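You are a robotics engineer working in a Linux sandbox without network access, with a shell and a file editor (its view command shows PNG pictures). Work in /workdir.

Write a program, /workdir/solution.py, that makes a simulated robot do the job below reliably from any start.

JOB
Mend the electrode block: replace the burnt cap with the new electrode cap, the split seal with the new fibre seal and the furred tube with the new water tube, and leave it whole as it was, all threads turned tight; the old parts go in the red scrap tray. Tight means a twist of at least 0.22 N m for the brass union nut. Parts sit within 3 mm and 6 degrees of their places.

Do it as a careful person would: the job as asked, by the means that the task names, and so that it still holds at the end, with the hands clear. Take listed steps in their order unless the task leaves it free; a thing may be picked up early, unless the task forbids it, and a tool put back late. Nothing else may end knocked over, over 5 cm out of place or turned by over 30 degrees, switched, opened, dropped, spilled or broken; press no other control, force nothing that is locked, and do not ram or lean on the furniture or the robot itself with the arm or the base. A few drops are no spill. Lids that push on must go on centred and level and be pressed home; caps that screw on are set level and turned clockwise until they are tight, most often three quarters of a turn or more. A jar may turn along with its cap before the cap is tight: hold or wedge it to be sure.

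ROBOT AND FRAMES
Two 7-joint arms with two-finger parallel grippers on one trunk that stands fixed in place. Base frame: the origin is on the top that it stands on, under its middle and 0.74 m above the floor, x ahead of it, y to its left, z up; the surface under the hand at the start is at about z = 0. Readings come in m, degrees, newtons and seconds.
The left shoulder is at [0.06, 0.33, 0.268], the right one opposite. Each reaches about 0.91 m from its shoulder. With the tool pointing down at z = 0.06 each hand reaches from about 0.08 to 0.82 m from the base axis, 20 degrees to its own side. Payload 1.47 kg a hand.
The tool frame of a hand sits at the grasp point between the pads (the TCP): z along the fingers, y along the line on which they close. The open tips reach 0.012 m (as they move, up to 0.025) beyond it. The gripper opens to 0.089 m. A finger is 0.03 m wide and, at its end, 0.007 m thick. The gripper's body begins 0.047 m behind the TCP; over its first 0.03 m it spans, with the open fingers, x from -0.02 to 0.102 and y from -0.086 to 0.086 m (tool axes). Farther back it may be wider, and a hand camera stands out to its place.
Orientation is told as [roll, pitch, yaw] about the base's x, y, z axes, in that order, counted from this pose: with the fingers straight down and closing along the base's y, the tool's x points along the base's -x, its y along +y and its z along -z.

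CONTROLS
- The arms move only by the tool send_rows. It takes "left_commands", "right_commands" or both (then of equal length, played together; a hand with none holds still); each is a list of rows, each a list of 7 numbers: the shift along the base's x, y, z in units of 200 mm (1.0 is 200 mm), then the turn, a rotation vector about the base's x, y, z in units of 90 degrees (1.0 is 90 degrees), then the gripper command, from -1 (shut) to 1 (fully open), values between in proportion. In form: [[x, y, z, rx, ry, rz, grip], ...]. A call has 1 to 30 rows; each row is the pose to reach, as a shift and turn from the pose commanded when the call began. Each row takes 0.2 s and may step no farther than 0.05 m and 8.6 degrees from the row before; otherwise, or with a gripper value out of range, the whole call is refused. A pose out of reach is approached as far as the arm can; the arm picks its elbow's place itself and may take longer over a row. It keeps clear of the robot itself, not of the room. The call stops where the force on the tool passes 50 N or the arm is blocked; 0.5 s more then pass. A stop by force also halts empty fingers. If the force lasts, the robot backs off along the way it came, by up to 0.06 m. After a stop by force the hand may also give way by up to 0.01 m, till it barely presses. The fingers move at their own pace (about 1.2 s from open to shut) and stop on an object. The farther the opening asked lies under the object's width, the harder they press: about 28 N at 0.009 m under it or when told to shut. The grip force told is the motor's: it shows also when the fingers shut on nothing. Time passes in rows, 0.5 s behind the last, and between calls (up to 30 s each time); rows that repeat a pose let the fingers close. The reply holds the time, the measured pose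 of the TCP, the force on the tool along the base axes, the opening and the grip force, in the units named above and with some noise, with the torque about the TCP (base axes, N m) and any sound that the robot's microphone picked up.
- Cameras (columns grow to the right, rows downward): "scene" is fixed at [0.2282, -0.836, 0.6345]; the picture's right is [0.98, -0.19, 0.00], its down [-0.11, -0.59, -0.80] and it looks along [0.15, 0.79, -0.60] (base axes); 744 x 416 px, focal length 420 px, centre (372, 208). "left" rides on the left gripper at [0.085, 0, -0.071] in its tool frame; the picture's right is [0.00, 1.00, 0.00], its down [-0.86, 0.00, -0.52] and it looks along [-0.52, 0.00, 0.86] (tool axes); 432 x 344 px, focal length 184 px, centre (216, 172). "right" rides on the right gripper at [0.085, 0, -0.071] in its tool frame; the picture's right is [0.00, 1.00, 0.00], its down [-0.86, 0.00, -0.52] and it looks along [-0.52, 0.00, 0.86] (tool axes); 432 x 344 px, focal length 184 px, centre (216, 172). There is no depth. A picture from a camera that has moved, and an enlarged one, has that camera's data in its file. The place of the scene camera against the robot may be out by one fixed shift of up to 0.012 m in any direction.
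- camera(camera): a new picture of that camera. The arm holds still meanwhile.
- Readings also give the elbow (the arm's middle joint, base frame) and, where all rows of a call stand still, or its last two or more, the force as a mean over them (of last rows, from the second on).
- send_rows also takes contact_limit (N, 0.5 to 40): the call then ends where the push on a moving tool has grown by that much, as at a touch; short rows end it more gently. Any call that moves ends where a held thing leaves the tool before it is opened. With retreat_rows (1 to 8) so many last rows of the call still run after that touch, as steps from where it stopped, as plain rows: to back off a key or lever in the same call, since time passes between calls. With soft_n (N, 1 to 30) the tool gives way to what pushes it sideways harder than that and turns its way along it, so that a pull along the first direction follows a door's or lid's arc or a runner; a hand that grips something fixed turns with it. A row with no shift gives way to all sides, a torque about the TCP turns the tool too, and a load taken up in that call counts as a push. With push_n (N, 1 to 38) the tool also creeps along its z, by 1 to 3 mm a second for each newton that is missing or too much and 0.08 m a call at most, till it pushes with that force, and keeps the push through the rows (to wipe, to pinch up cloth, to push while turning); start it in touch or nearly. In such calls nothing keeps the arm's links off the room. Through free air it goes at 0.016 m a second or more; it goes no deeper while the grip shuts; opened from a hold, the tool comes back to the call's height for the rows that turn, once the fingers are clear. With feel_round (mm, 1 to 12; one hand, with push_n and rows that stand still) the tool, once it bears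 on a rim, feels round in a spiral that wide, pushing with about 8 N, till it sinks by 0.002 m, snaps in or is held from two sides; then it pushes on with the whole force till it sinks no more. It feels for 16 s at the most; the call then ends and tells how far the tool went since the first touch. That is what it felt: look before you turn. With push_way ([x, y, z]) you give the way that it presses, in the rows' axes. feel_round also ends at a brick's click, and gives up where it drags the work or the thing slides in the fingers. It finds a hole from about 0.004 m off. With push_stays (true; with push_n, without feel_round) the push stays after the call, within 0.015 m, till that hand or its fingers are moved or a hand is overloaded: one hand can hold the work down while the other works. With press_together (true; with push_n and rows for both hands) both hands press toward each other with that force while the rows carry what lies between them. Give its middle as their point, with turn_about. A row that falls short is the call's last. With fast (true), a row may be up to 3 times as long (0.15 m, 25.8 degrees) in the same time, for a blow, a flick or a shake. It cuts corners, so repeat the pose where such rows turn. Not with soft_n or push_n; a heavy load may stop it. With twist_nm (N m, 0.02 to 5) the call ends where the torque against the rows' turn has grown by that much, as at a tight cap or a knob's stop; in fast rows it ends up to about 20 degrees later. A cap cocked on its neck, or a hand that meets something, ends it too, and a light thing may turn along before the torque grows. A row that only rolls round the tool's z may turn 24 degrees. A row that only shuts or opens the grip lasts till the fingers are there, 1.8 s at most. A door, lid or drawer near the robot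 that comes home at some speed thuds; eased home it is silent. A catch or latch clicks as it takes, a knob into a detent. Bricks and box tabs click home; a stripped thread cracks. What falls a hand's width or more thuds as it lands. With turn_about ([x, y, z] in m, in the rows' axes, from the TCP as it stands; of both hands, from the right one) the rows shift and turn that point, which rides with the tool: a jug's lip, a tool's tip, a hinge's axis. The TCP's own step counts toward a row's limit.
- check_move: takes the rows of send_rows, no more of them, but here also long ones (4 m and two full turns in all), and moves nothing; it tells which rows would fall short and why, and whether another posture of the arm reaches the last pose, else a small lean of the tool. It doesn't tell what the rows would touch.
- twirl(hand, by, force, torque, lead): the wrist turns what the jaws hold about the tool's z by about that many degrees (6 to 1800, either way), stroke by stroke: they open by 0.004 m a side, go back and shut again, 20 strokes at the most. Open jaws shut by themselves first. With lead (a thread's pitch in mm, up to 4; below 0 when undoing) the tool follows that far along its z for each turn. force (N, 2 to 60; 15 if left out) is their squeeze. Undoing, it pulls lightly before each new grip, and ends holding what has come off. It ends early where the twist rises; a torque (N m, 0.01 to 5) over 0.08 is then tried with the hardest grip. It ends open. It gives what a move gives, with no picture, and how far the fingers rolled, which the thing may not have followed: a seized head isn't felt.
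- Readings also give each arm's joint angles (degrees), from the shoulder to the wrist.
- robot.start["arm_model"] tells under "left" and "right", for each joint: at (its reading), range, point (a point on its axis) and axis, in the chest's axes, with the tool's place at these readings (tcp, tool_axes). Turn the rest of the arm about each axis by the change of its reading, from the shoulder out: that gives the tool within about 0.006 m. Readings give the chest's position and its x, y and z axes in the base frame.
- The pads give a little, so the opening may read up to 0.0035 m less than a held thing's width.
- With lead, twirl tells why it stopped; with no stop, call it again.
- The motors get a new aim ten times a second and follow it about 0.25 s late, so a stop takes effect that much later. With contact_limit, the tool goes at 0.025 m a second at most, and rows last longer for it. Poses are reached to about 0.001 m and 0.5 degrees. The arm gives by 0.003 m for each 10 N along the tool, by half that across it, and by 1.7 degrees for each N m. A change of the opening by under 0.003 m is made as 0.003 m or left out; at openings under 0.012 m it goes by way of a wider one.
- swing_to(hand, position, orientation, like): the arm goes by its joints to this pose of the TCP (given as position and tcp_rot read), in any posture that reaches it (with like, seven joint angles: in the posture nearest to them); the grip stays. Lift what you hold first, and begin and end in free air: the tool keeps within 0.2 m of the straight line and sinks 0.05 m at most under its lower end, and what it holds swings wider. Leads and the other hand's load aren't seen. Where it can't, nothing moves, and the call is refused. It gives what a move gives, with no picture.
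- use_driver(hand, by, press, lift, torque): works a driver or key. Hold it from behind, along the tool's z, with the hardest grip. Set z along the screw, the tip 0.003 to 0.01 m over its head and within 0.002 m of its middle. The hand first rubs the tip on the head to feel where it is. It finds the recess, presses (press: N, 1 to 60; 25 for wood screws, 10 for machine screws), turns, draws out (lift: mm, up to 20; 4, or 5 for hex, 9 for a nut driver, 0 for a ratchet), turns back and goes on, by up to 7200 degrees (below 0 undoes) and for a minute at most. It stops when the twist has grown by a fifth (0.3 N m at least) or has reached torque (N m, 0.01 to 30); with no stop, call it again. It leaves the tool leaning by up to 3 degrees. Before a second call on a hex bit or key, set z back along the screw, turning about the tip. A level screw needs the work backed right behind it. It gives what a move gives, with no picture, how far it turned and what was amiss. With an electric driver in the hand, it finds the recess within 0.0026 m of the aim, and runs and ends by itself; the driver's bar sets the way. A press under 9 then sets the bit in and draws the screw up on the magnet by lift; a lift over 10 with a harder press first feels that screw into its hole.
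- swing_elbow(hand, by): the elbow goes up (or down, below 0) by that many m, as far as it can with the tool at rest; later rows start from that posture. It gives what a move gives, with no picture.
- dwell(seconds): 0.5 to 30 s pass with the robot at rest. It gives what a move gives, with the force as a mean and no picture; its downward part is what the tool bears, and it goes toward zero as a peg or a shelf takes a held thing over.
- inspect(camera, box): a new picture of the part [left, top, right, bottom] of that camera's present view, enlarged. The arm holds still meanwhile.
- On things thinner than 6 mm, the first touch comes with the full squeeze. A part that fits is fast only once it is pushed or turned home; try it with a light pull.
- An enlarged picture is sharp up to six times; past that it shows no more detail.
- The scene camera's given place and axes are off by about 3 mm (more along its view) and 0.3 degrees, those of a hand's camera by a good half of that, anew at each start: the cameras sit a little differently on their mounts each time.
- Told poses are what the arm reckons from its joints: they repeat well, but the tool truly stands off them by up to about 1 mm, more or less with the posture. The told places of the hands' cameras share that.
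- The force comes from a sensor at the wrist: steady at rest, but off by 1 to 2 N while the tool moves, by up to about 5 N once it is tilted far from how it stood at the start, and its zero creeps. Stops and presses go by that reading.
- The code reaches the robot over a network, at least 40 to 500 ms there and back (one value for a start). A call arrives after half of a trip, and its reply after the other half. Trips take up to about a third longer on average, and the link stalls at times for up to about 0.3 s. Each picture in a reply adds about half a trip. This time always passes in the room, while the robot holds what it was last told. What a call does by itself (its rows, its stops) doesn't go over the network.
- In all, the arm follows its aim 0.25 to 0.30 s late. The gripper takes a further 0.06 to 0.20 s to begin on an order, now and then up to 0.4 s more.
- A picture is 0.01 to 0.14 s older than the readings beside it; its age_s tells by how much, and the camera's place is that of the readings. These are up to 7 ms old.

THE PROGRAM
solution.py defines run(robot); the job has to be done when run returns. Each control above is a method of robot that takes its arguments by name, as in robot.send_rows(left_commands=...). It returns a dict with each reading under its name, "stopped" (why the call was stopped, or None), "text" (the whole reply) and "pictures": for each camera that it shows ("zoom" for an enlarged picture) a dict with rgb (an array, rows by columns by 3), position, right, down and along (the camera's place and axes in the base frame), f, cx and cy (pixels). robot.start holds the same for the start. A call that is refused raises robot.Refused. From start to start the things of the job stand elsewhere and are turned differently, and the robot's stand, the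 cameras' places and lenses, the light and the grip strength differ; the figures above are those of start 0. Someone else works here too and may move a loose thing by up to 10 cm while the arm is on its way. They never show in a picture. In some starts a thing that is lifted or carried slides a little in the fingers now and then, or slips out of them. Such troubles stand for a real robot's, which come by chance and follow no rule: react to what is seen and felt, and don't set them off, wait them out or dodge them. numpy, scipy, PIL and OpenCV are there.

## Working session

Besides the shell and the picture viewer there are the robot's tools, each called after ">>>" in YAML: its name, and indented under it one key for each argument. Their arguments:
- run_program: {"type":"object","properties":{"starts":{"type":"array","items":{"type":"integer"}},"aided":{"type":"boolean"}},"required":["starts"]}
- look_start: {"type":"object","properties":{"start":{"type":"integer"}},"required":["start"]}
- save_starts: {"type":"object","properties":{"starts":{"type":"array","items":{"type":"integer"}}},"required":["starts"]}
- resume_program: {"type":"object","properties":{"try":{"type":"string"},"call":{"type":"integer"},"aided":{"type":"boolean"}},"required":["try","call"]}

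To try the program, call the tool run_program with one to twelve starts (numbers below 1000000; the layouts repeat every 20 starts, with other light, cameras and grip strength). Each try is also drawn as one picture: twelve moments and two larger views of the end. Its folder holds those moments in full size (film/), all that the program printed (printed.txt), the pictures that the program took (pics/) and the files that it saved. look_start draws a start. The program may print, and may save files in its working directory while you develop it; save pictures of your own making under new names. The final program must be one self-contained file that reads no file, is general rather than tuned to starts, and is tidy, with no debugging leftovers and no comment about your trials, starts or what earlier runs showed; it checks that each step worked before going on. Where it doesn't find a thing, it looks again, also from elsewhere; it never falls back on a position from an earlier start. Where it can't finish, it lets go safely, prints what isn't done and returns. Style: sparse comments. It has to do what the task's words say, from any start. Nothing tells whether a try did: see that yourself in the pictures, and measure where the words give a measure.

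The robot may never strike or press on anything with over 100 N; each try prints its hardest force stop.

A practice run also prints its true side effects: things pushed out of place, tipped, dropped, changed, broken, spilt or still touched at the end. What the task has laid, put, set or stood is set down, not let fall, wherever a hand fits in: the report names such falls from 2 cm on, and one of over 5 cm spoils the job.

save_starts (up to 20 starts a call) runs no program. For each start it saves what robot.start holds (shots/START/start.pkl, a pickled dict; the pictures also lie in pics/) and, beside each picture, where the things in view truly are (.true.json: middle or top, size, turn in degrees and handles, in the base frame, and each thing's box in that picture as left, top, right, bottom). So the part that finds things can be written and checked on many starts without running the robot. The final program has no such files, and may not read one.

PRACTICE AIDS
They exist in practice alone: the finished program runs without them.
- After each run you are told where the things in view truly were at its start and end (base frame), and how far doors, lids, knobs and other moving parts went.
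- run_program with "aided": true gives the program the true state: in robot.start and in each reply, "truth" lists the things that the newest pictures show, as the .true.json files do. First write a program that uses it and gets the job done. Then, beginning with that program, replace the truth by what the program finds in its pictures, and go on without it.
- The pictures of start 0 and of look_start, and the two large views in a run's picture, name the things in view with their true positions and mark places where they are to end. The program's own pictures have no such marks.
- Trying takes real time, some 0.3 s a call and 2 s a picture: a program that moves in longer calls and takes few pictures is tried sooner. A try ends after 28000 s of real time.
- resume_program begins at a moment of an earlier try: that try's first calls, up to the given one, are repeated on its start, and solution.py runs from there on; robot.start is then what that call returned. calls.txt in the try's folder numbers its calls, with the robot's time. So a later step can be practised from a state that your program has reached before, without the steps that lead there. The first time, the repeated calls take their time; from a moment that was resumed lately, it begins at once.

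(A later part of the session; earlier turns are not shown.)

```bash
cd /workdir; head -1 runs/011_start10/printed.txt | cut -c1-400; tail -n +2 runs/011_start10/printed.txt | sed 's/left hand//; s/every row is within reach//' | cut -c1-230
```

```text
{'stopped': None, 'text': 'every row is in reach', 'every row is in reach': '', 'truth': [{'name': 'electrode shank', 'centre': [0.4, 0.155, 0.081], 'size': [0.028, 0.028, 0.067], 'yaw': -90.0, 'tilt': 0, 'foot_top_z': [0.048, 0.115]}, {'name': 'fibre seal', 'centre': [0.303, 0.455, 0.028], 'size': [0.03, 0.03, 0.004], 'yaw': -111.0, 'tilt': 0, 'foot_top_z': [0.026, 0.03]}, {'name': 'electrode sha
60 0.2 0.22 [-54. 163.  71.] every row is in reach
60 0.2 0.2 [-60. 165.  75.] every row is in reach
60 0.2 0.18 [-66. 167.  79.] every row is in reach
60 0.2 0.16 [-73. 169.  84.] every row is in reach
60 0.2 0.14 [-80. 170.  90.] every row is in reach
60 0.2 0.12 [-87. 171.  95.]  would fall short: row 1 (row 1: the arm would meet the robot's body; short by 0.025 m and 0.0 degrees; no clear posture reaches the last pose from here; it does with the tool turned by [-26.0, 15.0, 0
60 0.1 0.22 [-43. 175.  48.] every row is in reach
60 0.1 0.2 [-51. 178.  53.] every row is in reach
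60 0.1 0.18 [-60. 182.  59.] every row is in reach
60 0.1 0.16 [-72. 185.  67.] every row is in reach
60 0.1 0.14 [-85. 188.  77.] every row is in reach
60 0.1 0.12 [-101.  190.   91.]  would fall short: row 1 (row 1: joint 4 at its end (1 is at the shoulder); short by 0.019 m and 0.0 degrees; no clear posture reaches the last pose from here)
60 0.028 0.22 [-22. 179.  23.] every row is in reach
60 0.028 0.2 [-28. 183.  25.] every row is in reach
60 0.028 0.18 [-37. 187.  30.] every row is in reach
60 0.028 0.16 [-48. 191.  37.]  would fall short: row 1 (row 1: joint 4 at its end (1 is at the shoulder); short by 0.02 m and 0.0 degrees; another posture of the arm reaches the last pose)
60 0.028 0.14 [-69. 197.  53.]  would fall short: row 1 (row 1: joint 4 at its end (1 is at the shoulder); short by 0.043 m and 0.0 degrees; no clear posture reaches the last pose from here; it does with the tool turned by [-4.0, 
60 0.028 0.12 [-101.  201.   79.]  would fall short: row 1 (row 1: joint 2, 4 at its end (1 is at the shoulder); short by 0.057 m and 0.0 degrees; no clear posture reaches the last pose from here)
100 0.2 0.22 [-54. 163.  71.] every row is in reach
100 0.2 0.2 [-60. 165.  75.] every row is in reach
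100 0.2 0.18 [-66. 167.  79.] every row is in reach
100 0.2 0.16 [-73. 169.  84.] every row is in reach
100 0.2 0.14 [-80. 170.  90.]  would fall short: row 1 (row 1: the arm would meet the robot's body; short by 0.013 m and 0.0 degrees; no clear posture reaches the last pose from here; it does with the tool turned by [-3.0, 15.0, 0
100 0.2 0.12 [-87. 171.  95.]  would fall short: row 1 (row 1: the arm would meet the robot's body; short by 0.032 m and 0.0 degrees; no clear posture reaches the last pose from here; it does with the tool turned by [-5.0, 30.0, 0
100 0.1 0.22 [-43. 175.  48.] every row is in reach
100 0.1 0.2 [-51. 178.  53.] every row is in reach
100 0.1 0.18 [-60. 182.  59.] every row is in reach
100 0.1 0.16 [-72. 185.  67.] every row is in reach
100 0.1 0.14 [-85. 188.  77.]  would fall short: row 1 (row 1: joint 4 at its end (1 is at the shoulder); short by 0.031 m and 0.0 degrees; no clear posture reaches the last pose from here; it does with the tool turned by [-3.0, 1
100 0.1 0.12 [-101.  190.   91.]  would fall short: row 1 (row 1: the arm would meet the robot's body; short by 0.041 m and 0.0 degrees; no clear posture reaches the last pose from here)
100 0.028 0.22 [-22. 179.  23.] every row is in reach
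100 0.028 0.2 [-28. 183.  26.] every row is in reach
100 0.028 0.18 [-37. 187.  30.] every row is in reach
100 0.028 0.16 [-48. 191.  37.]  would fall short: row 1 (row 1: joint 4 at its end (1 is at the shoulder); short by 0.021 m and 0.0 degrees; no clear posture reaches the last pose from here; it does with the tool turned by [-12.0
100 0.028 0.14 [-69. 197.  53.]  would fall short: row 1 (row 1: joint 4 at its end (1 is at the shoulder); short by 0.043 m and 0.0 degrees; no clear posture reaches the last pose from here; it does with the tool turned by [-5.0,
100 0.028 0.12 [-101.  201.   79.]  would fall short: row 1 (row 1: joint 2, 4 at its end (1 is at the shoulder); short by 0.057 m and 0.0 degrees; no clear posture reaches the last pose from here)
180 0.2 0.22 [-54. 163.  71.] every row is in reach
180 0.2 0.2 [-60. 165.  75.] every row is in reach
180 0.2 0.18 [-66. 167.  79.] every row is in reach
180 0.2 0.16 [-73. 169.  84.] every row is in reach
180 0.2 0.14 [-80. 170.  90.] every row is in reach
180 0.2 0.12 [-87. 171.  95.]  would fall short: row 1 (row 1: the arm would meet the robot's body; short by 0.006 m and 0.0 degrees; no clear posture reaches the last pose from here; it does with the tool turned by [-15.0, 0.0, 0
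180 0.1 0.22 [-43. 175.  48.] every row is in reach
180 0.1 0.2 [-51. 178.  53.] every row is in reach
180 0.1 0.18 [-60. 182.  59.] every row is in reach
180 0.1 0.16 [-72. 185.  67.] every row is in reach
180 0.1 0.14 [-85. 188.  77.] every row is in reach
180 0.1 0.12 [-101.  190.   91.]  would fall short: row 1 (row 1: joint 2, 4 at its end (1 is at the shoulder); short by 0.016 m and 0.0 degrees; another posture of the arm reaches the last pose)
180 0.028 0.22 [-22. 179.  23.] every row is in reach
180 0.028 0.2 [-28. 183.  25.] every row is in reach
180 0.028 0.18 [-37. 187.  30.] every row is in reach
180 0.028 0.16 [-48. 191.  37.]  would fall short: row 1 (row 1: joint 4 at its end (1 is at the shoulder); short by 0.02 m and 0.0 degrees; another posture of the arm reaches the last pose)
180 0.028 0.14 [-69. 197.  53.]  would fall short: row 1 (row 1: joint 2, 4 at its end (1 is at the shoulder); short by 0.037 m and 0.0 degrees; another posture of the arm reaches the last pose)
180 0.028 0.12 [-101.  201.   79.]  would fall short: row 1 (row 1: joint 2, 4 at its end (1 is at the shoulder); short by 0.057 m and 0.0 degrees; no clear posture reaches the last pose from here; it does with the tool turned by 
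0.2 0.68 every row is in reach
0.2 0.7 every row is in reach
0.2 0.71  would fall short: row 1 (row 1: the arm is stretched; short by 0.012 m and 0.0 degrees; no clear posture reaches the last pose from here; it does with the tool turned by [-15.0, 0.0, 0.0] degrees about the base axes)
0.2 0.72  would fall short: row 1 (row 1: the arm is stretched; short by 0.024 m and 0.0 degrees; no clear posture reaches the last pose from here; it does with the tool turned by [-30.0, 0.0, 0.0] degrees about the base axes)
0.15 0.68 every row is in reach
0.15 0.7 every row is in reach
0.15 0.71 every row is in reach
0.15 0.72  would fall short: row 1 (row 1: the arm is stretched; short by 0.01 m and 0.0 degrees; no clear posture reaches the last pose from here; it does with the tool turned by [-15.0, 0.0, 0.0] degrees about the base axes)
0.1 0.68 every row is in reach
0.1 0.7 every row is in reach
0.1 0.71 every row is in reach
0.1 0.72 every row is in reach
0.028 0.68 every row is in reach
0.028 0.7 every row is in reach
0.028 0.71 every row is in reach
0.028 0.72 every row is in reach
```

```bash
cd /workdir
cat > src/p1_arm.py <<'E'
"""Mends the electrode block: a new cap on socket 1, a new seal in 2 and a new tube in 3."""
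import cv2
import numpy as np
from scipy import ndimage
from scipy.spatial.transform import Rotation

UP = np.array([0.0, 0.0, 1.0])
DOWN = np.diag([-1.0, 1.0, -1.0])
FULL_OPENING = 0.0888
NEAR, FAR = 0.205, 0.685


class Trouble(Exception):
    """A step did not work."""


class Slipped(Trouble):
    """The held part has left the fingers."""


def unit(v):
    return v / np.linalg.norm(v, axis=-1, keepdims=True)


def wrap(degrees):
    return (degrees + 180) % 360 - 180


def heading(degrees):
    return np.array([np.cos(np.radians(degrees)), np.sin(np.radians(degrees)), 0.0])


def bearing(v):
    return np.degrees(np.arctan2(v[1], v[0]))


def at_height(p, z):
    return np.array([p[0], p[1], z])


def apart(a, b):
    return np.hypot(a[0] - b[0], a[1] - b[1])


def turned(vector):
    return Rotation.from_rotvec(vector).as_matrix()


def attitude(yaw, pitch=0.0, roll=0.0):
    return Rotation.from_euler("xyz", [roll, pitch, yaw], degrees=True).as_matrix() @ DOWN


def angles(R):
    """Yaw, pitch and roll of a tool attitude."""
    return Rotation.from_matrix(R @ DOWN.T).as_euler("xyz", degrees=True)[::-1]


def tip_reach(opening):
    """How far the fingertips stand beyond the TCP."""
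    return np.interp(opening, [0, 0.008, 0.02, 0.03, 0.038, 0.046, 0.06, 0.075, FULL_OPENING],
                     [0.0244, 0.0252, 0.0254, 0.0252, 0.0244, 0.0235, 0.021, 0.0174, 0.0127])


class Arm:
    def __init__(self, robot, side):
        self.robot, self.side = robot, side
        self.sign = 1 if side == "left" else -1
        self.model = {k: np.array(v, float) for k, v in robot.start["arm_model"][side].items()}
        self.chest = np.array(robot.start["chest position"])
        self.shoulder = self.model["point"][0] + self.chest
        self.opening = FULL_OPENING
        self.held = None
        self.read(robot.start)

    def read(self, reply):
        def value(name):
            return np.array(reply[f"{self.side}_{name}"], float)
        self.p, self.R = value("position"), attitude(*value("tcp_rot")[::-1])
        self.force, self.torque = value("wrist_force"), value("wrist_torque")
        self.width, self.joints = float(value("gripper_width")), value("joint angles")
        self.stop, self.text = reply["stopped"] or "", reply["text"]

    def azimuth(self, p):
        return bearing(p - self.shoulder)

    def radius(self, p):
        return apart(p, self.shoulder)

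    def wrist(self, p, yaw):
        """The last joint's angle for this yaw, with the elbow up; its range ends at 175 degrees."""
        return wrap(180 + self.sign * (yaw - self.azimuth(p)))

    def yaw(self, p, wrist):
        return self.azimuth(p) + self.sign * (wrist - 180)

    def forward(self, joints):
        R, shift, axes, points = np.eye(3), np.zeros(3), [], []
        for axis, point, angle in zip(self.model["axis"], self.model["point"], np.radians(joints - self.model["at"])):
            axes.append(R @ axis)
            points.append(R @ point + shift)
            step = turned(unit(axis) * angle)
            shift, R = shift + R @ (point - step @ point), R @ step
        p = R @ self.model["tcp"] + shift
        jacobian = np.vstack([np.cross(axes, p - np.array(points)).T, np.transpose(axes)])
        return p + self.chest, R @ self.model["tool_axes"].T, jacobian

    def posture(self, p, R):
        """Joint angles with the elbow up, or None where these do not reach the pose."""
        joints = np.array([-self.sign * self.azimuth(p), 0, 0, 120, 0, 60, self.wrist(p, angles(R)[0])])
        free = [0, 1, 3, 4, 5, 6]
        for _ in range(60):
            here, axes, J = self.forward(joints)
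            error = np.r_[p - here, Rotation.from_matrix(R @ axes.T).as_rotvec()]
            if np.linalg.norm(error) < 2e-4:
                joints[6] = wrap(joints[6])
                low, high = self.model["range"].T
                return joints if np.all((joints > low + 1) & (joints < high - 1)) else None
            J = J[:, free]
            joints[free] += np.clip(np.degrees(J.T @ np.linalg.solve(J @ J.T + 1e-4 * np.eye(6), error)), -15, 15)
        return None

    def swing(self, p, R):
        like = self.posture(p, R)
        options = {} if like is None else {"like": like.tolist()}
        self.read(self.robot.swing_to(hand=self.side, position=list(map(float, p)),
                                      orientation=angles(R)[::-1].tolist(), **options))

    def send(self, steps, **options):
        """Plays (shift in m, turn in degrees) steps, each counted from the present pose."""
        grip = float(np.clip(2 * self.opening / FULL_OPENING - 1, -1, 1))
        rows = [[*map(float, np.divide(shift, 0.2)), *map(float, np.divide(turn, 90)), grip] for shift, turn in steps]
        self.read(self.robot.send_rows(**{f"{self.side}_commands": rows}, **options))
        if self.held and ("left the tool" in self.stop or self.width < self.held.width - 0.006):
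            raise Slipped(f"the {self.held.name} slipped out of the fingers")
        return bool(self.stop)

    def follow(self, poses, **options):
        """Runs through the poses and tells whether something stopped the arm."""
        for first in range(0, len(poses), 30):
            steps = [(p - self.p, Rotation.from_matrix(R @ self.R.T).as_rotvec(degrees=True))
                     for p, R in poses[first:first + 30]]
            if self.send(steps, **options):
                return True
        return False

    def line(self, start, end, step):
        (p0, R0), (p1, R1) = start, end
        turn = Rotation.from_matrix(R1 @ R0.T).as_rotvec()
        count = int(max(1, np.ceil(np.linalg.norm(p1 - p0) / step), np.ceil(np.degrees(np.linalg.norm(turn)) / 8)))
        return [(p0 + (p1 - p0) * t, turned(turn * t) @ R0) for t in np.arange(1, count + 1) / count]

    def move(self, p, R=None, step=0.03, **options):
        return self.follow(self.line((self.p, self.R), (p, self.R if R is None else R), step), **options)

    def arc(self, start, end):
        """Poses round the shoulder that keep the last joint within its range."""
        def polar(p, R):
            yaw, pitch, roll = angles(R)
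            return np.array([self.azimuth(p), self.radius(p), p[2], self.wrist(p, yaw), pitch, roll])

        def pose(v):
            p = at_height(self.shoulder + v[1] * heading(v[0]), v[2])
            return p, attitude(self.yaw(p, v[3]), v[4], v[5])
        a, b = polar(*start), polar(*end)
        d = b - a
        length = np.linalg.norm([np.radians(d[0]) * max(a[1], b[1]), d[1], d[2]])
        turn = np.linalg.norm([d[0] + self.sign * d[3], d[4], d[5]])
        count = int(max(1, np.ceil(length / 0.04), np.ceil(turn / 8)))
        return [pose(a + d * t) for t in np.arange(1, count + 1) / count]

    def travel(self, p, R, height):
        """Up to the given height, across and down."""
        here = (self.p, self.R)
        rise = (at_height(self.p, max(height, self.p[2])), self.R)
        over = (at_height(p, max(height, p[2])), R)
        poses = self.line(here, rise, 0.025) + self.arc(rise, over) + self.line(over, (p, R), 0.03)
        if self.follow(poses) or np.linalg.norm(self.p - p) > 0.006:
            raise Trouble(f"the {self.side} arm did not get to {np.round(p, 3)}")

    def settle(self, target, R, point=(0, 0, 0)):
        """Brings a point of the tool exactly to the target."""
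        for _ in range(4):
            error = target - (self.p + self.R @ point)
            askew = np.degrees(Rotation.from_matrix(R @ self.R.T).magnitude()) > 0.5
            if np.hypot(*error[:2]) < 0.00025 and abs(error[2]) < 0.0004 and not askew:
                return
            aim = R if askew else self.R
            self.move(target - aim @ point, aim)

    def feel(self, shift, limit=3.0, step=0.002):
        """Moves until something is touched and tells whether it was."""
        return self.move(self.p + shift, step=step, contact_limit=limit)

    def roll(self, degrees, rise=0.0, step=22.0, **options):
        """Turns the tool about its own axis, counter-clockwise seen from above."""
        count = int(np.ceil(abs(degrees) / step))
        back = -self.R[:, 2]
        return self.send([(back * rise * t, back * degrees * t) for t in np.arange(1, count + 1) / count], **options)

    def jaws(self, opening):
        self.opening = opening
        self.send([(np.zeros(3), np.zeros(3))])
E
cat > src/aided_job.py <<'E'

import pickle, types
def run(robot):
    L, Rr = Arm(robot, 'left'), Arm(robot, 'right')
    T = robot.start['truth']
    def tr(name, T=T): return [t for t in T if t['name'] == name]
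    burnt = np.array(tr('burnt cap')[0]['centre'])
    S = [at_height(burnt, 0) - [0, 0.07 * k, 0] for k in range(4)]
    shots = []
    def snap(A, name, P=None, size=0.03, pic=[None]):
        if P is None:
            r = robot.camera(camera=A.side); p = r['pictures'][A.side]
        else:
            c = A.p + A.R @ [0.085, 0, -0.071]
            d = A.R.T @ (P - c); z = d @ [-0.518, 0, 0.855]
            u = np.array([216 + 183.7 * d[1] / z, 172 + 183.7 * (d @ [-0.855, 0, -0.518]) / z])
            h = max(29, 183.7 * size / z); hw = np.array([h * 432 / 344, h]); u = np.clip(u, hw, [432, 344] - hw)
            r = robot.inspect(camera=A.side, box=[int(v) for v in (*(u - hw), *(u + hw))]); p = r['pictures']['zoom']
        p = dict(p, name=name, side=A.side, p=A.p, R=A.R, width=A.width, truth=r.get('truth'), P=P, joints=A.joints)
        pickle.dump(p, open(f'{len(shots):02d}_{name}.pkl', 'wb')); shots.append(name)
        return r.get('truth')
    def park(A):
        p = A.shoulder * [1, 1, 0] + 0.33 * heading(A.sign * 50) + [0, 0, 0.3]
        if A.p[2] < 0.2: A.move(at_height(A.p, 0.2))
        A.swing(p, attitude(A.yaw(p, -120)))
    cur = [None]
    def use(A):
        if cur[0] is not A and cur[0] is not None: park(cur[0])
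        cur[0] = A; return A
    def att(A, p, w=-120): return attitude(A.yaw(p, w))
    def grab(A, name, p, ztip, w, R=None, squeeze=0.0, look=None, size=0.03, op=None):
        R = att(A, p) if R is None else R
        tcp = at_height(p, ztip + tip_reach(w))
        A.opening = op or w + 0.016
        A.travel(tcp + [0, 0, 0.06], R, 0.19)
        snap(A, name + '_pre', at_height(p, look), size)
        A.move(tcp, R); A.settle(tcp, R)
        A.jaws(squeeze); print(name, 'grip', A.width, A.force)
        A.held = types.SimpleNamespace(name=name, width=w)
        snap(A, name + '_h0', A.p + A.R @ [0, 0, 0.022], 0.03)
    def carry(A, name, p, z, R=None, height=0.19):
        R = att(A, p) if R is None else R
        A.travel(at_height(p, z), R, height)
        snap(A, name + '_h1', A.p + A.R @ [0, 0, 0.022], 0.03)
        A.settle(at_height(p, z), R)
    def let(A, w):
        A.held = None; A.jaws(w)
    tray = tr('scrap tray')[0]
    def scrap(A, name, k, z, w):
        c = np.array(tray['top']) + heading(tray['yaw']) * 0.04 * (k - 1)
        if A.radius(c) < 0.21: c = c + heading(A.azimuth(c)) * min(0.025, 0.21 - A.radius(c))
        yaw = min((tray['yaw'], tray['yaw'] + 180), key=lambda y: abs(A.wrist(c, y)))
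        carry(A, name, c, z + 0.012, attitude(yaw))
        A.feel(-UP * 0.016); let(A, w + 0.01); A.move(at_height(A.p, 0.12)); snap(A, name + '_tray')
    def unscrew(A, s):
        A.opening = 0.048
        A.travel(at_height(s, 0.16), att(A, s, -150), 0.19)
        snap(A, 'nut_pre', at_height(s, 0.09), 0.04)
        A.move(at_height(s, 0.086)); A.settle(at_height(s, 0.086), att(A, s, -150))
        for k in range(5):
            A.jaws(0); A.roll(300, rise=0.002 * 300 / 360)
            z = A.p[2]
            if k >= 3:
                hit = A.feel(UP * 0.006, 4); print('pull', k, hit, A.p[2] - z, A.force)
                if not hit: break
                A.move(at_height(A.p, z))
            A.jaws(0.048); A.roll(-300)
        A.held = types.SimpleNamespace(name='nut', width=0.038)
        snap(A, 'nut_h0', A.p + A.R @ [0, 0, 0.022], 0.03)
    def screw(A, s):
        for k in range(6):
            hit = A.roll(-300, rise=-0.002 * 300 / 360, twist_nm=0.2)
            if hit: break
            let(A, 0.048); A.roll(300); A.settle(at_height(s, max(0.086, A.p[2])), attitude(angles(A.R)[0])); A.jaws(0)
        t = []
        for i in range(8):
            A.roll(-1.5); t.append(A.torque[2])
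            if A.torque[2] > 0.32: break
        print('tight', k, t, A.joints[6]); let(A, 0.048)
        A.move(at_height(A.p, 0.16)); snap(A, 'nut_done', at_height(s, 0.09), 0.04)
    try:
        park(Rr); park(L); cur[0] = L
        for A in (Rr, L):
            use(A)
            for p in ([0.33, A.sign * 0.2, 0.36], ):
                p = np.array(p); A.swing(p, att(A, p, -135)); TT = snap(A, 'survey')
            A.travel(at_height(S[1], 0.17), att(A, S[1], -120), 0.2)
            for w in range(3):
                snap(A, 'cal', at_height(S[1], 0.09), 0.04)
                if w < 2: A.roll(A.sign * 120)
        A = use(Rr)
        grab(A, 'burnt', S[0], 0.107, 0.02, look=0.09, size=0.04)
        A.move(A.p + UP * 0.016, step=0.004)
        scrap(A, 'burnt', 0, 0.004 + 0.0264, 0.02)
        cap = np.array([t for t in tr('electrode cap') if t['centre'][2] < 0.05][0]['centre'])
        A = use(L if NEAR < L.radius(cap) < 0.6 else Rr)
        A.travel(at_height(cap, 0.14), att(A, cap), 0.19 if A.radius(cap) < 0.69 else 0.14)
        now = [t for t in snap(A, 'cap_look') if t['name'] == 'electrode cap' and t['centre'][2] < 0.05]
        if now and apart(now[0]['centre'], cap) > 0.002: print('CAP MOVED', cap, now[0]); cap = np.array(now[0]['centre'])
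        grab(A, 'cap', cap, 0.002, 0.02, look=0.011, size=0.02)
        carry(A, 'cap', S[0], 0.117 + 0.0274)
        A.feel(-UP * 0.013); print('cap touch', A.p, A.force)
        for i in range(10):
            A.move(A.p - UP * 0.001); print(' push', A.p[2], A.force[2], 'heard' in A.text and A.text.split('\n')[-1])
            if A.force[2] > 26: break
        let(A, 0.04); A.move(at_height(A.p, 0.17)); snap(A, 'cap_done', at_height(S[0], 0.1), 0.04)
        tube = tr('water tube'); tube = [t for t in tube if t['centre'][2] < 0.04][0]
        X, Y = heading(tube['yaw']), heading(tube['yaw'] + 90)
        tp = np.array(tube['centre']); hole = tp + 0.06 * X + 0.06 * Y; sp = np.array(tr('fibre seal')[0]['centre'])
        for k in (1, 2):
            s = S[k]; A = use(L)
            unscrew(A, s)
            spot = at_height(s, 0) + [-0.11, 0, 0]
            if L.radius(spot) < 0.25: spot[1] -= 0.08
            carry(A, 'nutoff', spot, 0.045); A.feel(-UP * 0.022); zn = A.p[2]; let(A, 0.054)
            grab(A, 'shank', s, 0.0826, 0.02, look=0.09, size=0.04)
            A.move(A.p + UP * 0.04, step=0.01)
            A.travel(at_height(hole, 0.13), att(A, hole), 0.21); snap(A, 'hole', at_height(hole, 0.02), 0.02)
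            carry(A, 'shankoff', hole, 0.085, height=0); A.feel(-UP * 0.024); zs = A.p[2]; print('parked', A.p); let(A, 0.036)
            A = use(Rr)
            if k == 1:
                grab(A, 'split', s, 0.0628, 0.03, squeeze=0.025, look=0.066, size=0.025)
                A.move(A.p + UP * 0.03, step=0.01); scrap(A, 'split', 1, 0.004 + 0.0252, 0.03)
                A = use(L if NEAR < L.radius(sp) else Rr)
                yaw = min((tube['yaw'] + 90, tube['yaw'] - 90), key=lambda y: abs(A.wrist(sp, y)))
                grab(A, 'seal', sp, 0.0265, 0.03, R=attitude(yaw), squeeze=0.025, look=0.03, size=0.025)
                carry(A, 'seal', s, 0.115); A.move(at_height(s, 0.094), step=0.005); A.feel(-UP * 0.012, step=0.001); print('seal on', A.p); let(A, 0.042)
            else:
                grab(A, 'furred', s, 0.068, 0.008, look=0.07, size=0.025)
                A.move(A.p + UP * 0.04, step=0.01); scrap(A, 'furred', 2, 0.004 + 0.0632, 0.008)
                A = use(L)
                grab(A, 'tube', tp, 0.044, 0.008, look=0.04, size=0.03)
                A.move(A.p + UP * 0.02, step=0.01)
                carry(A, 'tube', s, 0.13, height=0.21); A.feel(-UP * 0.042); print('tube in', A.p); let(A, 0.022)
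            A.move(at_height(A.p, 0.14)); snap(A, 'new_done', at_height(s, 0.066), 0.025)
            A = use(L)
            grab(A, 'shank2', hole, zs - 0.0254, 0.02, look=0.05, size=0.04)
            A.move(A.p + UP * 0.02, step=0.01)
            carry(A, 'shank2', s, 0.146, height=0.21); A.feel(-UP * 0.042); print('shank in', A.p); let(A, 0.036)
            A.move(at_height(A.p, 0.16)); snap(A, 'shank_done', at_height(s, 0.09), 0.04)
            grab(A, 'nut2', spot, 0.008, 0.038, look=0.02, size=0.03)
            carry(A, 'nut2', s, 0.165, R=att(A, s, 150)); A.move(at_height(s, 0.105), step=0.005, contact_limit=5); A.feel(-UP * 0.02); print('nut on', A.p)
            screw(A, s)
        park(L)
    except Trouble as e:
        print('TROUBLE', e, shots[-1], A.p, A.width, A.text.split('\n')[0], A.text.split('\n')[-2:])
        A.held = None; robot.dwell(seconds=2); A.move(at_height(A.p, max(A.p[2], 0.2))); 
        print([t for t in snap(A, 'trouble') if t.get('tilt', 0) != 0])
E
cat src/p1_arm.py src/aided_job.py > solution.py
```

```text
(no output)
```

>>> run_program:
  starts: [0,1]
  aided: true

```text
start 0: the program ran to its end; ended at 567 s after 391 calls; force stops 0; side effects: none; picture: runs/012_start0/film.png
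truly, at the start (base frame, m): electrode shank middle [0.35, 0.005, 0.081], turned -90.0 degrees; fibre seal middle [0.266, 0.318, 0.028], turned -116.0 degrees; electrode shank middle [0.35, -0.065, 0.081], turned -90.0 degrees; water tube middle [0.35, 0.211, 0.032], turned -116.0 degrees; electrode shank middle [0.35, -0.135, 0.081], turned -90.0 degrees; electrode shank middle [0.35, -0.205, 0.081], turned -90.0 degrees; brass union nut middle [0.35, 0.005, 0.065], turned -90.0 degrees; electrode cap middle [0.211, 0.051, 0.011], turned -7.0 degrees; brass union nut middle [0.35, -0.065, 0.065], turned -90.0 degrees; electrode cap middle [0.35, -0.065, 0.117], turned -90.0 degrees; brass union nut middle [0.35, -0.135, 0.065], turned -90.0 degrees; electrode cap middle [0.35, -0.135, 0.117], turned -90.0 degrees; brass union nut middle [0.35, -0.205, 0.065], turned -90.0 degrees; electrode cap middle [0.35, -0.205, 0.117], turned -90.0 degrees; burnt cap middle [0.35, 0.005, 0.117], turned -90.0 degrees; scrap tray top [0.257, -0.368, 0.004], turned -117.0 degrees
truly, at the end (base frame, m): electrode shank middle [0.35, 0.005, 0.081], turned -90.0 degrees; fibre seal middle [0.35, -0.064, 0.064], turned 93.0 degrees; electrode shank middle [0.35, -0.065, 0.081], turned -95.0 degrees; electrode shank middle [0.35, -0.135, 0.081], turned -90.0 degrees; electrode shank middle [0.35, -0.205, 0.081], turned -90.0 degrees; brass union nut middle [0.35, 0.005, 0.065], turned -90.0 degrees; electrode cap middle [0.35, 0.005, 0.118], turned 7.0 degrees; brass union nut middle [0.35, -0.065, 0.065], turned 82.0 degrees; electrode cap middle [0.35, -0.065, 0.117], turned -94.0 degrees; brass union nut middle [0.35, -0.135, 0.065], turned 18.0 degrees; electrode cap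 middle [0.35, -0.135, 0.117], turned -90.0 degrees; brass union nut middle [0.35, -0.205, 0.065], turned -90.0 degrees; split seal middle [0.265, -0.37, 0.006], turned 169.0 degrees; furred tube middle [0.254, -0.41, 0.03], turned 177.0 degrees; red scrap tray middle [0.257, -0.368, 0.018], turned -117.0 degrees; grey parts board middle [0.465, -0.41, 0.013], turned -90.0 degrees
burnt grip 0.0195 [0.9 2.5 0.1]
cap grip 0.0199 [0.1 0.1 0. ]
cap touch [0.3499 0.0045 0.1405] [-0.2  0.2  0.1]
 push 0.1405 -0.2 False
 push 0.1405 2.5 False
 push 0.1404 4.9 False
 push 0.14 8.0 False
 push 0.1391 6.7 False
 push 0.1356 2.6 False
 push 0.1356 3.2 False
 push 0.1355 5.7 False
 push 0.1355 8.3 False
 push 0.1354 10.7 False
pull 3 False 0.005500000000000005 [-0.1  0.1 -1.1]
shank grip 0.0199 [ 0.1 -0.1 -0.2]
parked [0.3774 0.1306 0.0656]
split grip 0.0288 [ 0.6 -0.1  1.2]
seal grip 0.0296 [ 0.2 -0.1  0.5]
seal on [ 0.3496 -0.0656  0.0872]
shank2 grip 0.0195 [ 0.2 -0.1 -0.1]
shank in [ 0.3503 -0.0654  0.1081]
nut2 grip 0.038 [0.4 0.1 0. ]
nut on [ 0.3505 -0.0648  0.097 ]
tight 4 [np.float64(0.07), np.float64(0.09), np.float64(-0.01), np.float64(0.1), np.float64(0.07), np.float64(0.14), np.float64(0.2), np.float64(0.21)] -28.2
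pull 3 False 0.006000000000000005 [ 0.5  0.4 -1. ]
shank grip 0.0199 [ 0.6 -0.9  0.5]
parked [0.3773 0.1311 0.0655]
furred grip 0.0076 [1.2 1.8 0.5]
tube grip 0.0076 [ 0.4 -0.1  0. ]
tube in [ 0.3501 -0.1353  0.0935]
shank2 grip 0.0199 [0.5 0.  0.2]
shank in [ 0.3505 -0.1349  0.1074]
nut2 grip 0.0376 [0.4 0.1 0.3]
nut on [ 0.3505 -0.135   0.093 ]
tight 3 [np.float64(0.32), np.float64(0.36)] -30.1

start 1: the program ran to its end; ended at 90 s after 58 calls; force stops 0; side effects: none; picture: runs/012_start1/film.png
truly, at the start (base frame, m): electrode shank middle [0.4, 0.155, 0.081], turned -90.0 degrees; fibre seal middle [0.225, 0.451, 0.028], turned -104.0 degrees; electrode shank middle [0.4, 0.085, 0.081], turned -90.0 degrees; water tube middle [0.328, 0.362, 0.032], turned -104.0 degrees; electrode shank middle [0.4, 0.015, 0.081], turned -90.0 degrees; electrode shank middle [0.4, -0.055, 0.081], turned -90.0 degrees; brass union nut middle [0.4, 0.155, 0.065], turned -90.0 degrees; electrode cap middle [0.508, -0.042, 0.011], turned 115.0 degrees; brass union nut middle [0.4, 0.085, 0.065], turned -90.0 degrees; electrode cap middle [0.4, 0.085, 0.117], turned -90.0 degrees; brass union nut middle [0.4, 0.015, 0.065], turned -90.0 degrees; electrode cap middle [0.4, 0.015, 0.117], turned -90.0 degrees; brass union nut middle [0.4, -0.055, 0.065], turned -90.0 degrees; electrode cap middle [0.4, -0.055, 0.117], turned -90.0 degrees; burnt cap middle [0.4, 0.155, 0.117], turned -90.0 degrees; scrap tray top [0.367, -0.247, 0.004], turned -109.0 degrees
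truly, at the end (base frame, m): electrode shank middle [0.4, 0.155, 0.081], turned -90.0 degrees; fibre seal middle [0.225, 0.451, 0.028], turned -104.0 degrees; electrode shank middle [0.4, 0.085, 0.081], turned -90.0 degrees; water tube middle [0.328, 0.362, 0.032], turned -104.0 degrees; electrode shank middle [0.4, 0.015, 0.081], turned -90.0 degrees; electrode shank middle [0.4, -0.055, 0.081], turned -90.0 degrees; brass union nut middle [0.4, 0.155, 0.065], turned -90.0 degrees; electrode cap middle [0.552, -0.089, 0.011], turned 111.0 degrees; brass union nut middle [0.4, 0.085, 0.065], turned -90.0 degrees; electrode cap middle [0.4, 0.085, 0.117], turned -90.0 degrees; brass union nut middle [0.4, 0.015, 0.065], turned -90.0 degrees; electrode cap middle [0.4, 0.015, 0.117], turned -90.0 degrees; brass union nut middle [0.4, -0.055, 0.065], turned -90.0 degrees; electrode cap middle [0.4, -0.055, 0.117], turned -90.0 degrees; scrap tray top [0.368, -0.247, 0.004], turned -109.0 degrees; leaflet middle [0.683, 0.239, 0.133], turned -100.0 degrees
burnt grip 0.0201 [ 0.  -0.1  0. ]
cap grip 0.0 [-0.6 -0.1 -0.2]
TROUBLE the cap slipped out of the fingers cap_h0 [0.399  0.1551 0.1444] 0.0 clock: 85.8 ['chest position: [-0.0001, -0.0, 0.268]', 'chest axes: [[1.0, 0.0001, 0.0], [-0.0001, 1.0, 0.0], [0.0, 0.0, 1.0]]']
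[]
```

```bash
cd /workdir
python3 - <<'E'
import collections
L=[l.split() for l in open('/workdir/runs/012_start0/calls.txt')]
t=0; d=collections.Counter(); n=collections.Counter()
for l in L:
    d[l[3]]+=float(l[1])-t; n[l[3]]+=1; t=float(l[1])
print(d,n)
print(' '.join(f"{l[0]}:{l[1]}{l[3][:2]}" for l in L[:85]))
E
ls runs/012_start0/*.pkl | xargs -n1 basename | tr '\n' ' '; python3 - <<'E'
import pickle
for f in ('13_cap_look','14_cap_pre'):
    import glob
    for g in glob.glob('/workdir/runs/012_start1/*cap_*.pkl'):
        p=pickle.load(open(g,'rb')); print(g,[t['centre'] for t in p['truth'] if t['name']=='electrode cap' and t['centre'][2]<0.05])
    break
E
```

```text
Counter({'send_rows': 525.4000000000002, 'swing_to': 36.599999999999994, 'inspect': 4.599999999999804, 'camera': 0.3999999999999968}) Counter({'send_rows': 315, 'inspect': 57, 'swing_to': 13, 'camera': 6})
1:3.4sw 2:6.0sw 3:6.7sw 4:8.9sw 5:9.0ca 6:11.2se 7:11.3in 8:13.3se 9:13.4in 10:15.3se 11:15.3in 12:16.2se 13:21.5sw 14:23.7sw 15:23.8ca 16:26.7se 17:26.8in 18:28.6se 19:28.7in 20:30.8se 21:30.8in 22:31.9se 23:37.3sw 24:43.1se 25:43.2in 26:44.4se 27:45.2se 28:46.0se 29:46.8se 30:47.5se 31:48.9se 32:49.0in 33:50.4se 34:55.2se 35:55.3in 36:56.1se 37:58.2se 38:59.4se 39:60.6se 40:60.7ca 41:61.9se 42:63.6sw 43:68.2se 44:68.3ca 45:70.3se 46:70.4in 47:71.6se 48:72.4se 49:73.2se 50:74.0se 51:74.8se 52:76.2se 53:76.2in 54:79.6se 55:79.7in 56:80.8se 57:81.5se 58:82.3se 59:83.1se 60:84.5se 61:85.2se 62:86.0se 63:86.8se 64:87.6se 65:88.4se 66:89.2se 67:90.0se 68:90.8se 69:91.5se 70:92.3se 71:94.0se 72:94.9se 73:95.0in 74:97.1se 75:97.1in 76:98.4se 77:99.2se 78:99.9se 79:100.7se 80:101.5se 81:102.7se 82:106.1se 83:107.1se 84:110.5se 85:111.7se
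00_survey.pkl 01_cal.pkl 02_cal.pkl 03_cal.pkl 04_survey.pkl 05_cal.pkl 06_cal.pkl 07_cal.pkl 08_burnt_pre.pkl 09_burnt_h0.pkl 10_burnt_h1.pkl 11_burnt_tray.pkl 12_cap_look.pkl 13_cap_pre.pkl 14_cap_h0.pkl 15_cap_h1.pkl 16_cap_done.pkl 17_nut_pre.pkl 18_nut_h0.pkl 19_nutoff_h1.pkl 20_shank_pre.pkl 21_shank_h0.pkl 22_hole.pkl 23_shankoff_h1.pkl 24_split_pre.pkl 25_split_h0.pkl 26_split_h1.pkl 27_split_tray.pkl 28_seal_pre.pkl 29_seal_h0.pkl 30_seal_h1.pkl 31_new_done.pkl 32_shank2_pre.pkl 33_shank2_h0.pkl 34_shank2_h1.pkl 35_shank_done.pkl 36_nut2_pre.pkl 37_nut2_h0.pkl 38_nut2_h1.pkl 39_nut_done.pkl 40_nut_pre.pkl 41_nut_h0.pkl 42_nutoff_h1.pkl 43_shank_pre.pkl 44_shank_h0.pkl 45_hole.pkl 46_shankoff_h1.pkl 47_furred_pre.pkl 48_furred_h0.pkl 49_furred_h1.pkl 50_furred_tray.pkl 51_tube_pre.pkl 52_tube_h0.pkl 53_tube_h1.pkl 54_new_done.pkl 55_shank2_pre.pkl 56_shank2_h0.pkl 57_shank2_h1.pkl 58_shank_done.pkl 59_nut2_pre.pkl 60_nut2_h0.pkl 61_nut2_h1.pkl 62_nut_done.pkl /workdir/runs/012_start1/12_cap_look.pkl [[0.508, -0.042, 0.011]]
/workdir/runs/012_start1/14_cap_h0.pkl [[0.552, -0.089, 0.011]]
/workdir/runs/012_start1/13_cap_pre.pkl [[0.55, -0.087, 0.011]]
```

```bash
cd /workdir; cat > src/dev_resume.py <<'E'

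import pickle
def resumed(robot):
    robot.start['arm_model'] = pickle.load(open('/workdir/shots/0/start.pkl', 'rb'))['arm_model']
    arms = Arm(robot, 'left'), Arm(robot, 'right')
    for A in arms: A.opening = 0 if robot.start[A.side + '_grip_force'] > 15 else A.width
    return arms
def st(A, tag=''):
    print(tag, A.p, angles(A.R).round(1), 'F', A.force, 'T', A.torque, 'w', A.width, [l[:90] for l in A.text.split('\n') if not l.startswith(('left_', 'right_', 'chest', 'clock', 'left j', 'right j'))])
E
cat src/p1_arm.py src/dev_resume.py > solution.py; cat >> solution.py <<'E'
def run(robot):
    L,R=resumed(robot)
    for i in range(8):
        L.move(L.p-UP*0.001); st(L,'push')
    for i in range(14):
        L.move(L.p+UP*0.001); st(L,'pull')
    L.feel(-UP*0.012,24,0.001); st(L,'again')
    L.jaws(0.04); L.move(at_height(L.p,0.165)); L.jaws(0.004)
    L.feel(-UP*0.02,3,0.001); st(L,'top')
    for i in range(10):
        L.move(L.p-UP*0.001); st(L,'press')
    L.move(at_height(L.p,0.18))
E
```

```text
(no output)
```

>>> resume_program:
  try: "012_start0"
  call: 70

```text
start 0: the program ran to its end; ended at 128 s after 38 calls; force stops 0; side effects: none; picture: runs/013_start0/film.png
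truly, at the start (base frame, m): electrode shank middle [0.35, 0.005, 0.081], turned -90.0 degrees; fibre seal middle [0.266, 0.318, 0.028], turned -116.0 degrees; electrode shank middle [0.35, -0.065, 0.081], turned -90.0 degrees; water tube middle [0.35, 0.211, 0.032], turned -116.0 degrees; electrode shank middle [0.35, -0.135, 0.081], turned -90.0 degrees; electrode shank middle [0.35, -0.205, 0.081], turned -90.0 degrees; brass union nut middle [0.35, 0.005, 0.065], turned -90.0 degrees; electrode cap middle [0.211, 0.051, 0.011], turned -7.0 degrees; brass union nut middle [0.35, -0.065, 0.065], turned -90.0 degrees; electrode cap middle [0.35, -0.065, 0.117], turned -90.0 degrees; brass union nut middle [0.35, -0.135, 0.065], turned -90.0 degrees; electrode cap middle [0.35, -0.135, 0.117], turned -90.0 degrees; brass union nut middle [0.35, -0.205, 0.065], turned -90.0 degrees; electrode cap middle [0.35, -0.205, 0.117], turned -90.0 degrees; burnt cap middle [0.35, 0.005, 0.117], turned -90.0 degrees; scrap tray top [0.257, -0.368, 0.004], turned -117.0 degrees
truly, at the end (base frame, m): electrode shank middle [0.35, 0.005, 0.081], turned -90.0 degrees; fibre seal middle [0.266, 0.318, 0.028], turned -116.0 degrees; electrode shank middle [0.35, -0.065, 0.081], turned -90.0 degrees; water tube middle [0.35, 0.211, 0.032], turned -116.0 degrees; electrode shank middle [0.35, -0.135, 0.081], turned -90.0 degrees; electrode shank middle [0.35, -0.205, 0.081], turned -90.0 degrees; brass union nut middle [0.35, 0.005, 0.065], turned -90.0 degrees; electrode cap middle [0.35, 0.005, 0.118], turned -2.0 degrees; brass union nut middle [0.35, -0.065, 0.065], turned -90.0 degrees; electrode cap middle [0.35, -0.065, 0.117], turned -90.0 degrees; brass union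 nut middle [0.35, -0.135, 0.065], turned -90.0 degrees; electrode cap middle [0.35, -0.135, 0.117], turned -90.0 degrees; brass union nut middle [0.35, -0.205, 0.065], turned -90.0 degrees; electrode cap middle [0.35, -0.205, 0.117], turned -90.0 degrees; burnt cap middle [0.275, -0.333, 0.015], turned 164.0 degrees; grey parts board middle [0.336, 0.251, 0.013], turned -116.0 degrees
1.7 -0.4  0.1] F [-2.4  3.   9.8] T [0.09 0.01 0.04] w 0.0195 []
pull [0.3511 0.0043 0.1292] [11.7 -0.4 -0. ] F [-1.5  2.1  7.3] T [ 0.05 -0.04  0.03] w 0.0195 []
pull [0.351  0.0044 0.1292] [11.7 -0.4 -0.1] F [-0.6  1.3  4.8] T [ 0.01 -0.07  0.02] w 0.0195 []
pull [0.3509 0.0045 0.1293] [11.7 -0.4 -0.1] F [0.4 0.5 2.8] T [-0.02 -0.12  0.03] w 0.0195 []
pull [0.3509 0.0048 0.1295] [11.7 -0.4 -0.2] F [ 2.1 -0.4 -0.1] T [-0.08 -0.14  0.02] w 0.0195 []
pull [0.3509 0.0048 0.1295] [11.7 -0.3 -0.1] F [ 1.6 -0.9 -2.2] T [-0.11 -0.16  0.05] w 0.0195 []
pull [0.3509 0.0049 0.1295] [11.7 -0.3 -0.1] F [ 1.7 -1.5 -5.1] T [-0.09 -0.11  0.05] w 0.0195 []
pull [0.3509 0.0049 0.1296] [11.7 -0.3 -0.1] F [ 2.6 -2.3 -8.7] T [-0.09 -0.11  0.04] w 0.0195 []
pull [0.3509 0.0049 0.1296] [11.7 -0.2 -0.1] F [  3.7  -3.5 -11.3] T [-0.11 -0.13  0.04] w 0.0195 []
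pull [0.3508 0.005  0.1296] [11.7 -0.2 -0.1] F [  4.5  -4.2 -13.9] T [-0.1  -0.17  0.04] w 0.0195 []
pull [0.3508 0.005  0.1296] [11.7 -0.2 -0.1] F [  4.5  -4.3 -13.7] T [-0.1  -0.15  0.04] w 0.0195 []
pull [0.3507 0.0051 0.1296] [11.7 -0.2 -0.2] F [  5.4  -5.1 -16.2] T [-0.12 -0.15  0.05] w 0.0195 []
pull [0.3508 0.0049 0.1371] [11.6 -0.3  0. ] F [ 0.   0.1 -0.5] T [-0.02 -0.02  0.01] w 0.0195 ['heard: pop']
again [0.3508 0.0046 0.1309] [11.6 -0.3  0.1] F [-2.6  3.9 12. ] T [0.08 0.03 0.01] w 0.0195 []
top [0.3505 0.0044 0.1544] [11.6 -0.2  0.1] F [-0.3  0.3  0.6] T [ 0.   -0.01  0.01] w 0.0036 ['stopped in row 8 (left hand): the force on the tool changed by as much as was asked; the c']
press [0.3507 0.0044 0.1542] [11.6 -0.2  0.1] F [-0.2  0.5  2.4] T [0.   0.01 0.01] w 0.0036 []
press [0.3507 0.0043 0.1541] [11.6 -0.2  0.1] F [-1.3  1.3  5. ] T [0.03 0.03 0.01] w 0.0036 []
press [0.3507 0.0042 0.154 ] [11.6 -0.2  0.1] F [-2.3  2.3  7.5] T [0.07 0.05 0.02] w 0.0036 []
press [0.3507 0.0041 0.1539] [11.6 -0.2  0.2] F [-3.3  3.2 10. ] T [0.12 0.07 0.02] w 0.004 []
press [0.3508 0.004  0.1539] [11.6 -0.2  0.2] F [-3.4  3.3 10. ] T [0.11 0.07 0.02] w 0.004 []
press [0.3509 0.0038 0.1538] [11.7 -0.2  0.2] F [-4.4  4.1 12.3] T [0.14 0.08 0.02] w 0.004 []
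press [0.3509 0.0039 0.1538] [11.6 -0.2  0.2] F [-5.3  3.4 14.3] T [0.15 0.11 0.03] w 0.004 []
press [0.3509 0.0038 0.1537] [11.6 -0.2  0.2] F [-6.   4.  16.7] T [0.17 0.15 0.03] w 0.004 []
press [0.351  0.0037 0.1537] [11.6 -0.2  0.2] F [-7.   4.8 19.1] T [0.21 0.17 0.04] w 0.004 []
press [0.3509 0.0038 0.1537] [11.6 -0.3  0.2] F [-5.8  5.2 20.5] T [0.21 0.14 0.03] w 0.004 []
```

```bash
cd /workdir; head -14 runs/013_start0/printed.txt | cut -c1-190
```

```text
push [0.3502 0.0045 0.1352] [11.6 -0.1  0. ] F [-5.4  5.2 13.1] T [0.17 0.03 0.03] w 0.0195 []
push [0.35   0.0045 0.1334] [11.7 -0.2  0.1] F [-4.1  4.1 10.9] T [0.14 0.07 0.  ] w 0.0195 []
push [0.35   0.0045 0.1334] [11.7 -0.3  0.2] F [-5.3  5.5 13.6] T [0.15 0.06 0.03] w 0.0195 []
push [0.35   0.0044 0.1332] [11.7 -0.3  0.2] F [-6.1  6.4 15.6] T [0.16 0.08 0.03] w 0.0195 []
push [0.3502 0.0046 0.1317] [11.7 -0.3  0.2] F [-6.   6.4 15.3] T [0.12 0.08 0.05] w 0.0195 ['heard: snap']
push [0.3502 0.0046 0.1317] [11.7 -0.3  0.2] F [-6.3  6.6 16.4] T [0.12 0.11 0.04] w 0.0195 []
push [0.3507 0.0046 0.1309] [11.7 -0.3  0.2] F [-6.9  6.9 17.9] T [0.15 0.11 0.05] w 0.0195 []
push [0.3513 0.0041 0.1292] [11.7 -0.3  0.2] F [-4.7  5.4 16.1] T [0.21 0.13 0.06] w 0.0195 []
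pull [0.3513 0.0042 0.1292] [11.7 -0.3  0.1] F [-3.3  4.  12.3] T [0.13 0.06 0.04] w 0.0195 []
pull [0.3512 0.0042 0.1292] [11.7 -0.4  0.1] F [-2.4  3.   9.8] T [0.09 0.01 0.04] w 0.0195 []
pull [0.3511 0.0043 0.1292] [11.7 -0.4 -0. ] F [-1.5  2.1  7.3] T [ 0.05 -0.04  0.03] w 0.0195 []
pull [0.351  0.0044 0.1292] [11.7 -0.4 -0.1] F [-0.6  1.3  4.8] T [ 0.01 -0.07  0.02] w 0.0195 []
pull [0.3509 0.0045 0.1293] [11.7 -0.4 -0.1] F [0.4 0.5 2.8] T [-0.02 -0.12  0.03] w 0.0195 []
pull [0.3509 0.0048 0.1295] [11.7 -0.4 -0.2] F [ 2.1 -0.4 -0.1] T [-0.08 -0.14  0.02] w 0.0195 []
```

```bash
cd /workdir; cat src/p1_arm.py src/dev_resume.py > solution.py; cat >> solution.py <<'E'
def run(robot):
    L,R=resumed(robot)
    L.jaws(0.04); L.move(at_height(L.p,0.165)); L.jaws(0.0)
    z=np.zeros(3)
    L.move(np.array([0.35,-0.065,0.165])); L.feel(-UP*0.02,3,0.001); st(L,'ref'); L.move(at_height(L.p,0.165))
    L.move(np.array([0.35,0.005,0.165])); 
    L.feel(-UP*0.02,3,0.001); st(L,'top')
    for f in (10,14,18,22,26,30):
        L.send([(z,z)]*12,push_n=f,soft_n=2); st(L,f'press {f}')
        r=robot.camera(camera='scene'); print([t for t in r['truth'] if t['name']=='electrode cap'][0]['foot_top_z'])
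    L.move(at_height(L.p,0.165)); L.feel(-UP*0.02,3,0.001); st(L,'top')
    L.move(at_height(L.p,0.18))
E
```

```text
(no output)
```

>>> resume_program:
  try: "012_start0"
  call: 70
  aided: true

```text
start 0: the program ran to its end; ended at 127 s after 23 calls; force stops 0; side effects: none; picture: runs/014_start0/film.png
truly, at the start (base frame, m): electrode shank middle [0.35, 0.005, 0.081], turned -90.0 degrees; fibre seal middle [0.266, 0.318, 0.028], turned -116.0 degrees; electrode shank middle [0.35, -0.065, 0.081], turned -90.0 degrees; water tube middle [0.35, 0.211, 0.032], turned -116.0 degrees; electrode shank middle [0.35, -0.135, 0.081], turned -90.0 degrees; electrode shank middle [0.35, -0.205, 0.081], turned -90.0 degrees; brass union nut middle [0.35, 0.005, 0.065], turned -90.0 degrees; electrode cap middle [0.211, 0.051, 0.011], turned -7.0 degrees; brass union nut middle [0.35, -0.065, 0.065], turned -90.0 degrees; electrode cap middle [0.35, -0.065, 0.117], turned -90.0 degrees; brass union nut middle [0.35, -0.135, 0.065], turned -90.0 degrees; electrode cap middle [0.35, -0.135, 0.117], turned -90.0 degrees; brass union nut middle [0.35, -0.205, 0.065], turned -90.0 degrees; electrode cap middle [0.35, -0.205, 0.117], turned -90.0 degrees; burnt cap middle [0.35, 0.005, 0.117], turned -90.0 degrees; scrap tray top [0.257, -0.368, 0.004], turned -117.0 degrees
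truly, at the end (base frame, m): electrode shank middle [0.35, 0.005, 0.081], turned -90.0 degrees; electrode shank middle [0.35, -0.065, 0.081], turned -90.0 degrees; water tube middle [0.35, 0.211, 0.032], turned -116.0 degrees; electrode shank middle [0.35, -0.135, 0.081], turned -90.0 degrees; brass union nut middle [0.35, 0.005, 0.065], turned -90.0 degrees; electrode cap middle [0.35, 0.005, 0.117], turned 1.0 degrees; brass union nut middle [0.35, -0.065, 0.065], turned -90.0 degrees; electrode cap middle [0.35, -0.065, 0.117], turned -90.0 degrees; brass union nut middle [0.35, -0.135, 0.065], turned -90.0 degrees; electrode cap middle [0.35, -0.135, 0.117], turned -90.0 degrees; grey parts board middle [0.336, 0.251, 0.013], turned -116.0 degrees; leaflet middle [0.652, 0.09, 0.133], turned -79.0 degrees; red scrap tray middle [0.257, -0.368, 0.018], turned -117.0 degrees; grey parts board middle [0.465, -0.41, 0.013], turned -90.0 degrees; service card middle [0.619, -0.3, 0.076], turned -90.0 degrees
ref [ 0.35   -0.0647  0.1528] [11.6 -0.2 -0.1] F [0.  0.  0.5] T [-0.01  0.01  0.01] w 0.0 ['stopped in row 14 (left hand): the force on the tool changed by as much as was asked; the ']
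top [0.3507 0.0046 0.1539] [11.6 -0.2  0. ] F [-0.2  0.3  0.9] T [-0.03 -0.01  0.01] w 0.0 ['stopped in row 14 (left hand): the force on the tool changed by as much as was asked; the ']
press 10 [0.3509 0.0047 0.1537] [11.6 -0.4 -0.2] F [-0.7  0.8  9.8] T [0.06 0.01 0.01] w 0.0 []
[0.107, 0.129]
press 14 [0.3503 0.0049 0.1528] [11.6 -0.6 -0.4] F [ 0.5 -0.7 10.3] T [ 0.01 -0.02  0.01] w 0.0 ['heard: snap']
[0.106, 0.128]
press 18 [0.3504 0.0048 0.1527] [11.6 -0.5 -0.1] F [ 0.  -0.6 17.9] T [0.04 0.01 0.02] w 0.0 []
[0.106, 0.128]
press 22 [0.3504 0.0047 0.1527] [11.6 -0.6 -0.1] F [ 0.   0.8 22.1] T [0.09 0.01 0.  ] w 0.0 []
[0.106, 0.128]
press 26 [0.3504 0.0047 0.1526] [11.6 -0.5  0.1] F [-1.7  0.6 26.3] T [0.09 0.05 0.03] w 0.0 []
[0.106, 0.128]
press 30 [0.3504 0.0047 0.1526] [11.6 -0.7  0.1] F [-1.2 -0.4 29.4] T [0.09 0.04 0.03] w 0.0 []
[0.106, 0.128]
top [0.3483 0.0082 0.153 ] [11.6 -0.4  0.4] F [-0.1  0.1  0.4] T [ 0.02 -0.04  0.01] w 0.0 ['stopped in row 2 (left hand): the force on the tool changed by as much as was asked; the c']
```

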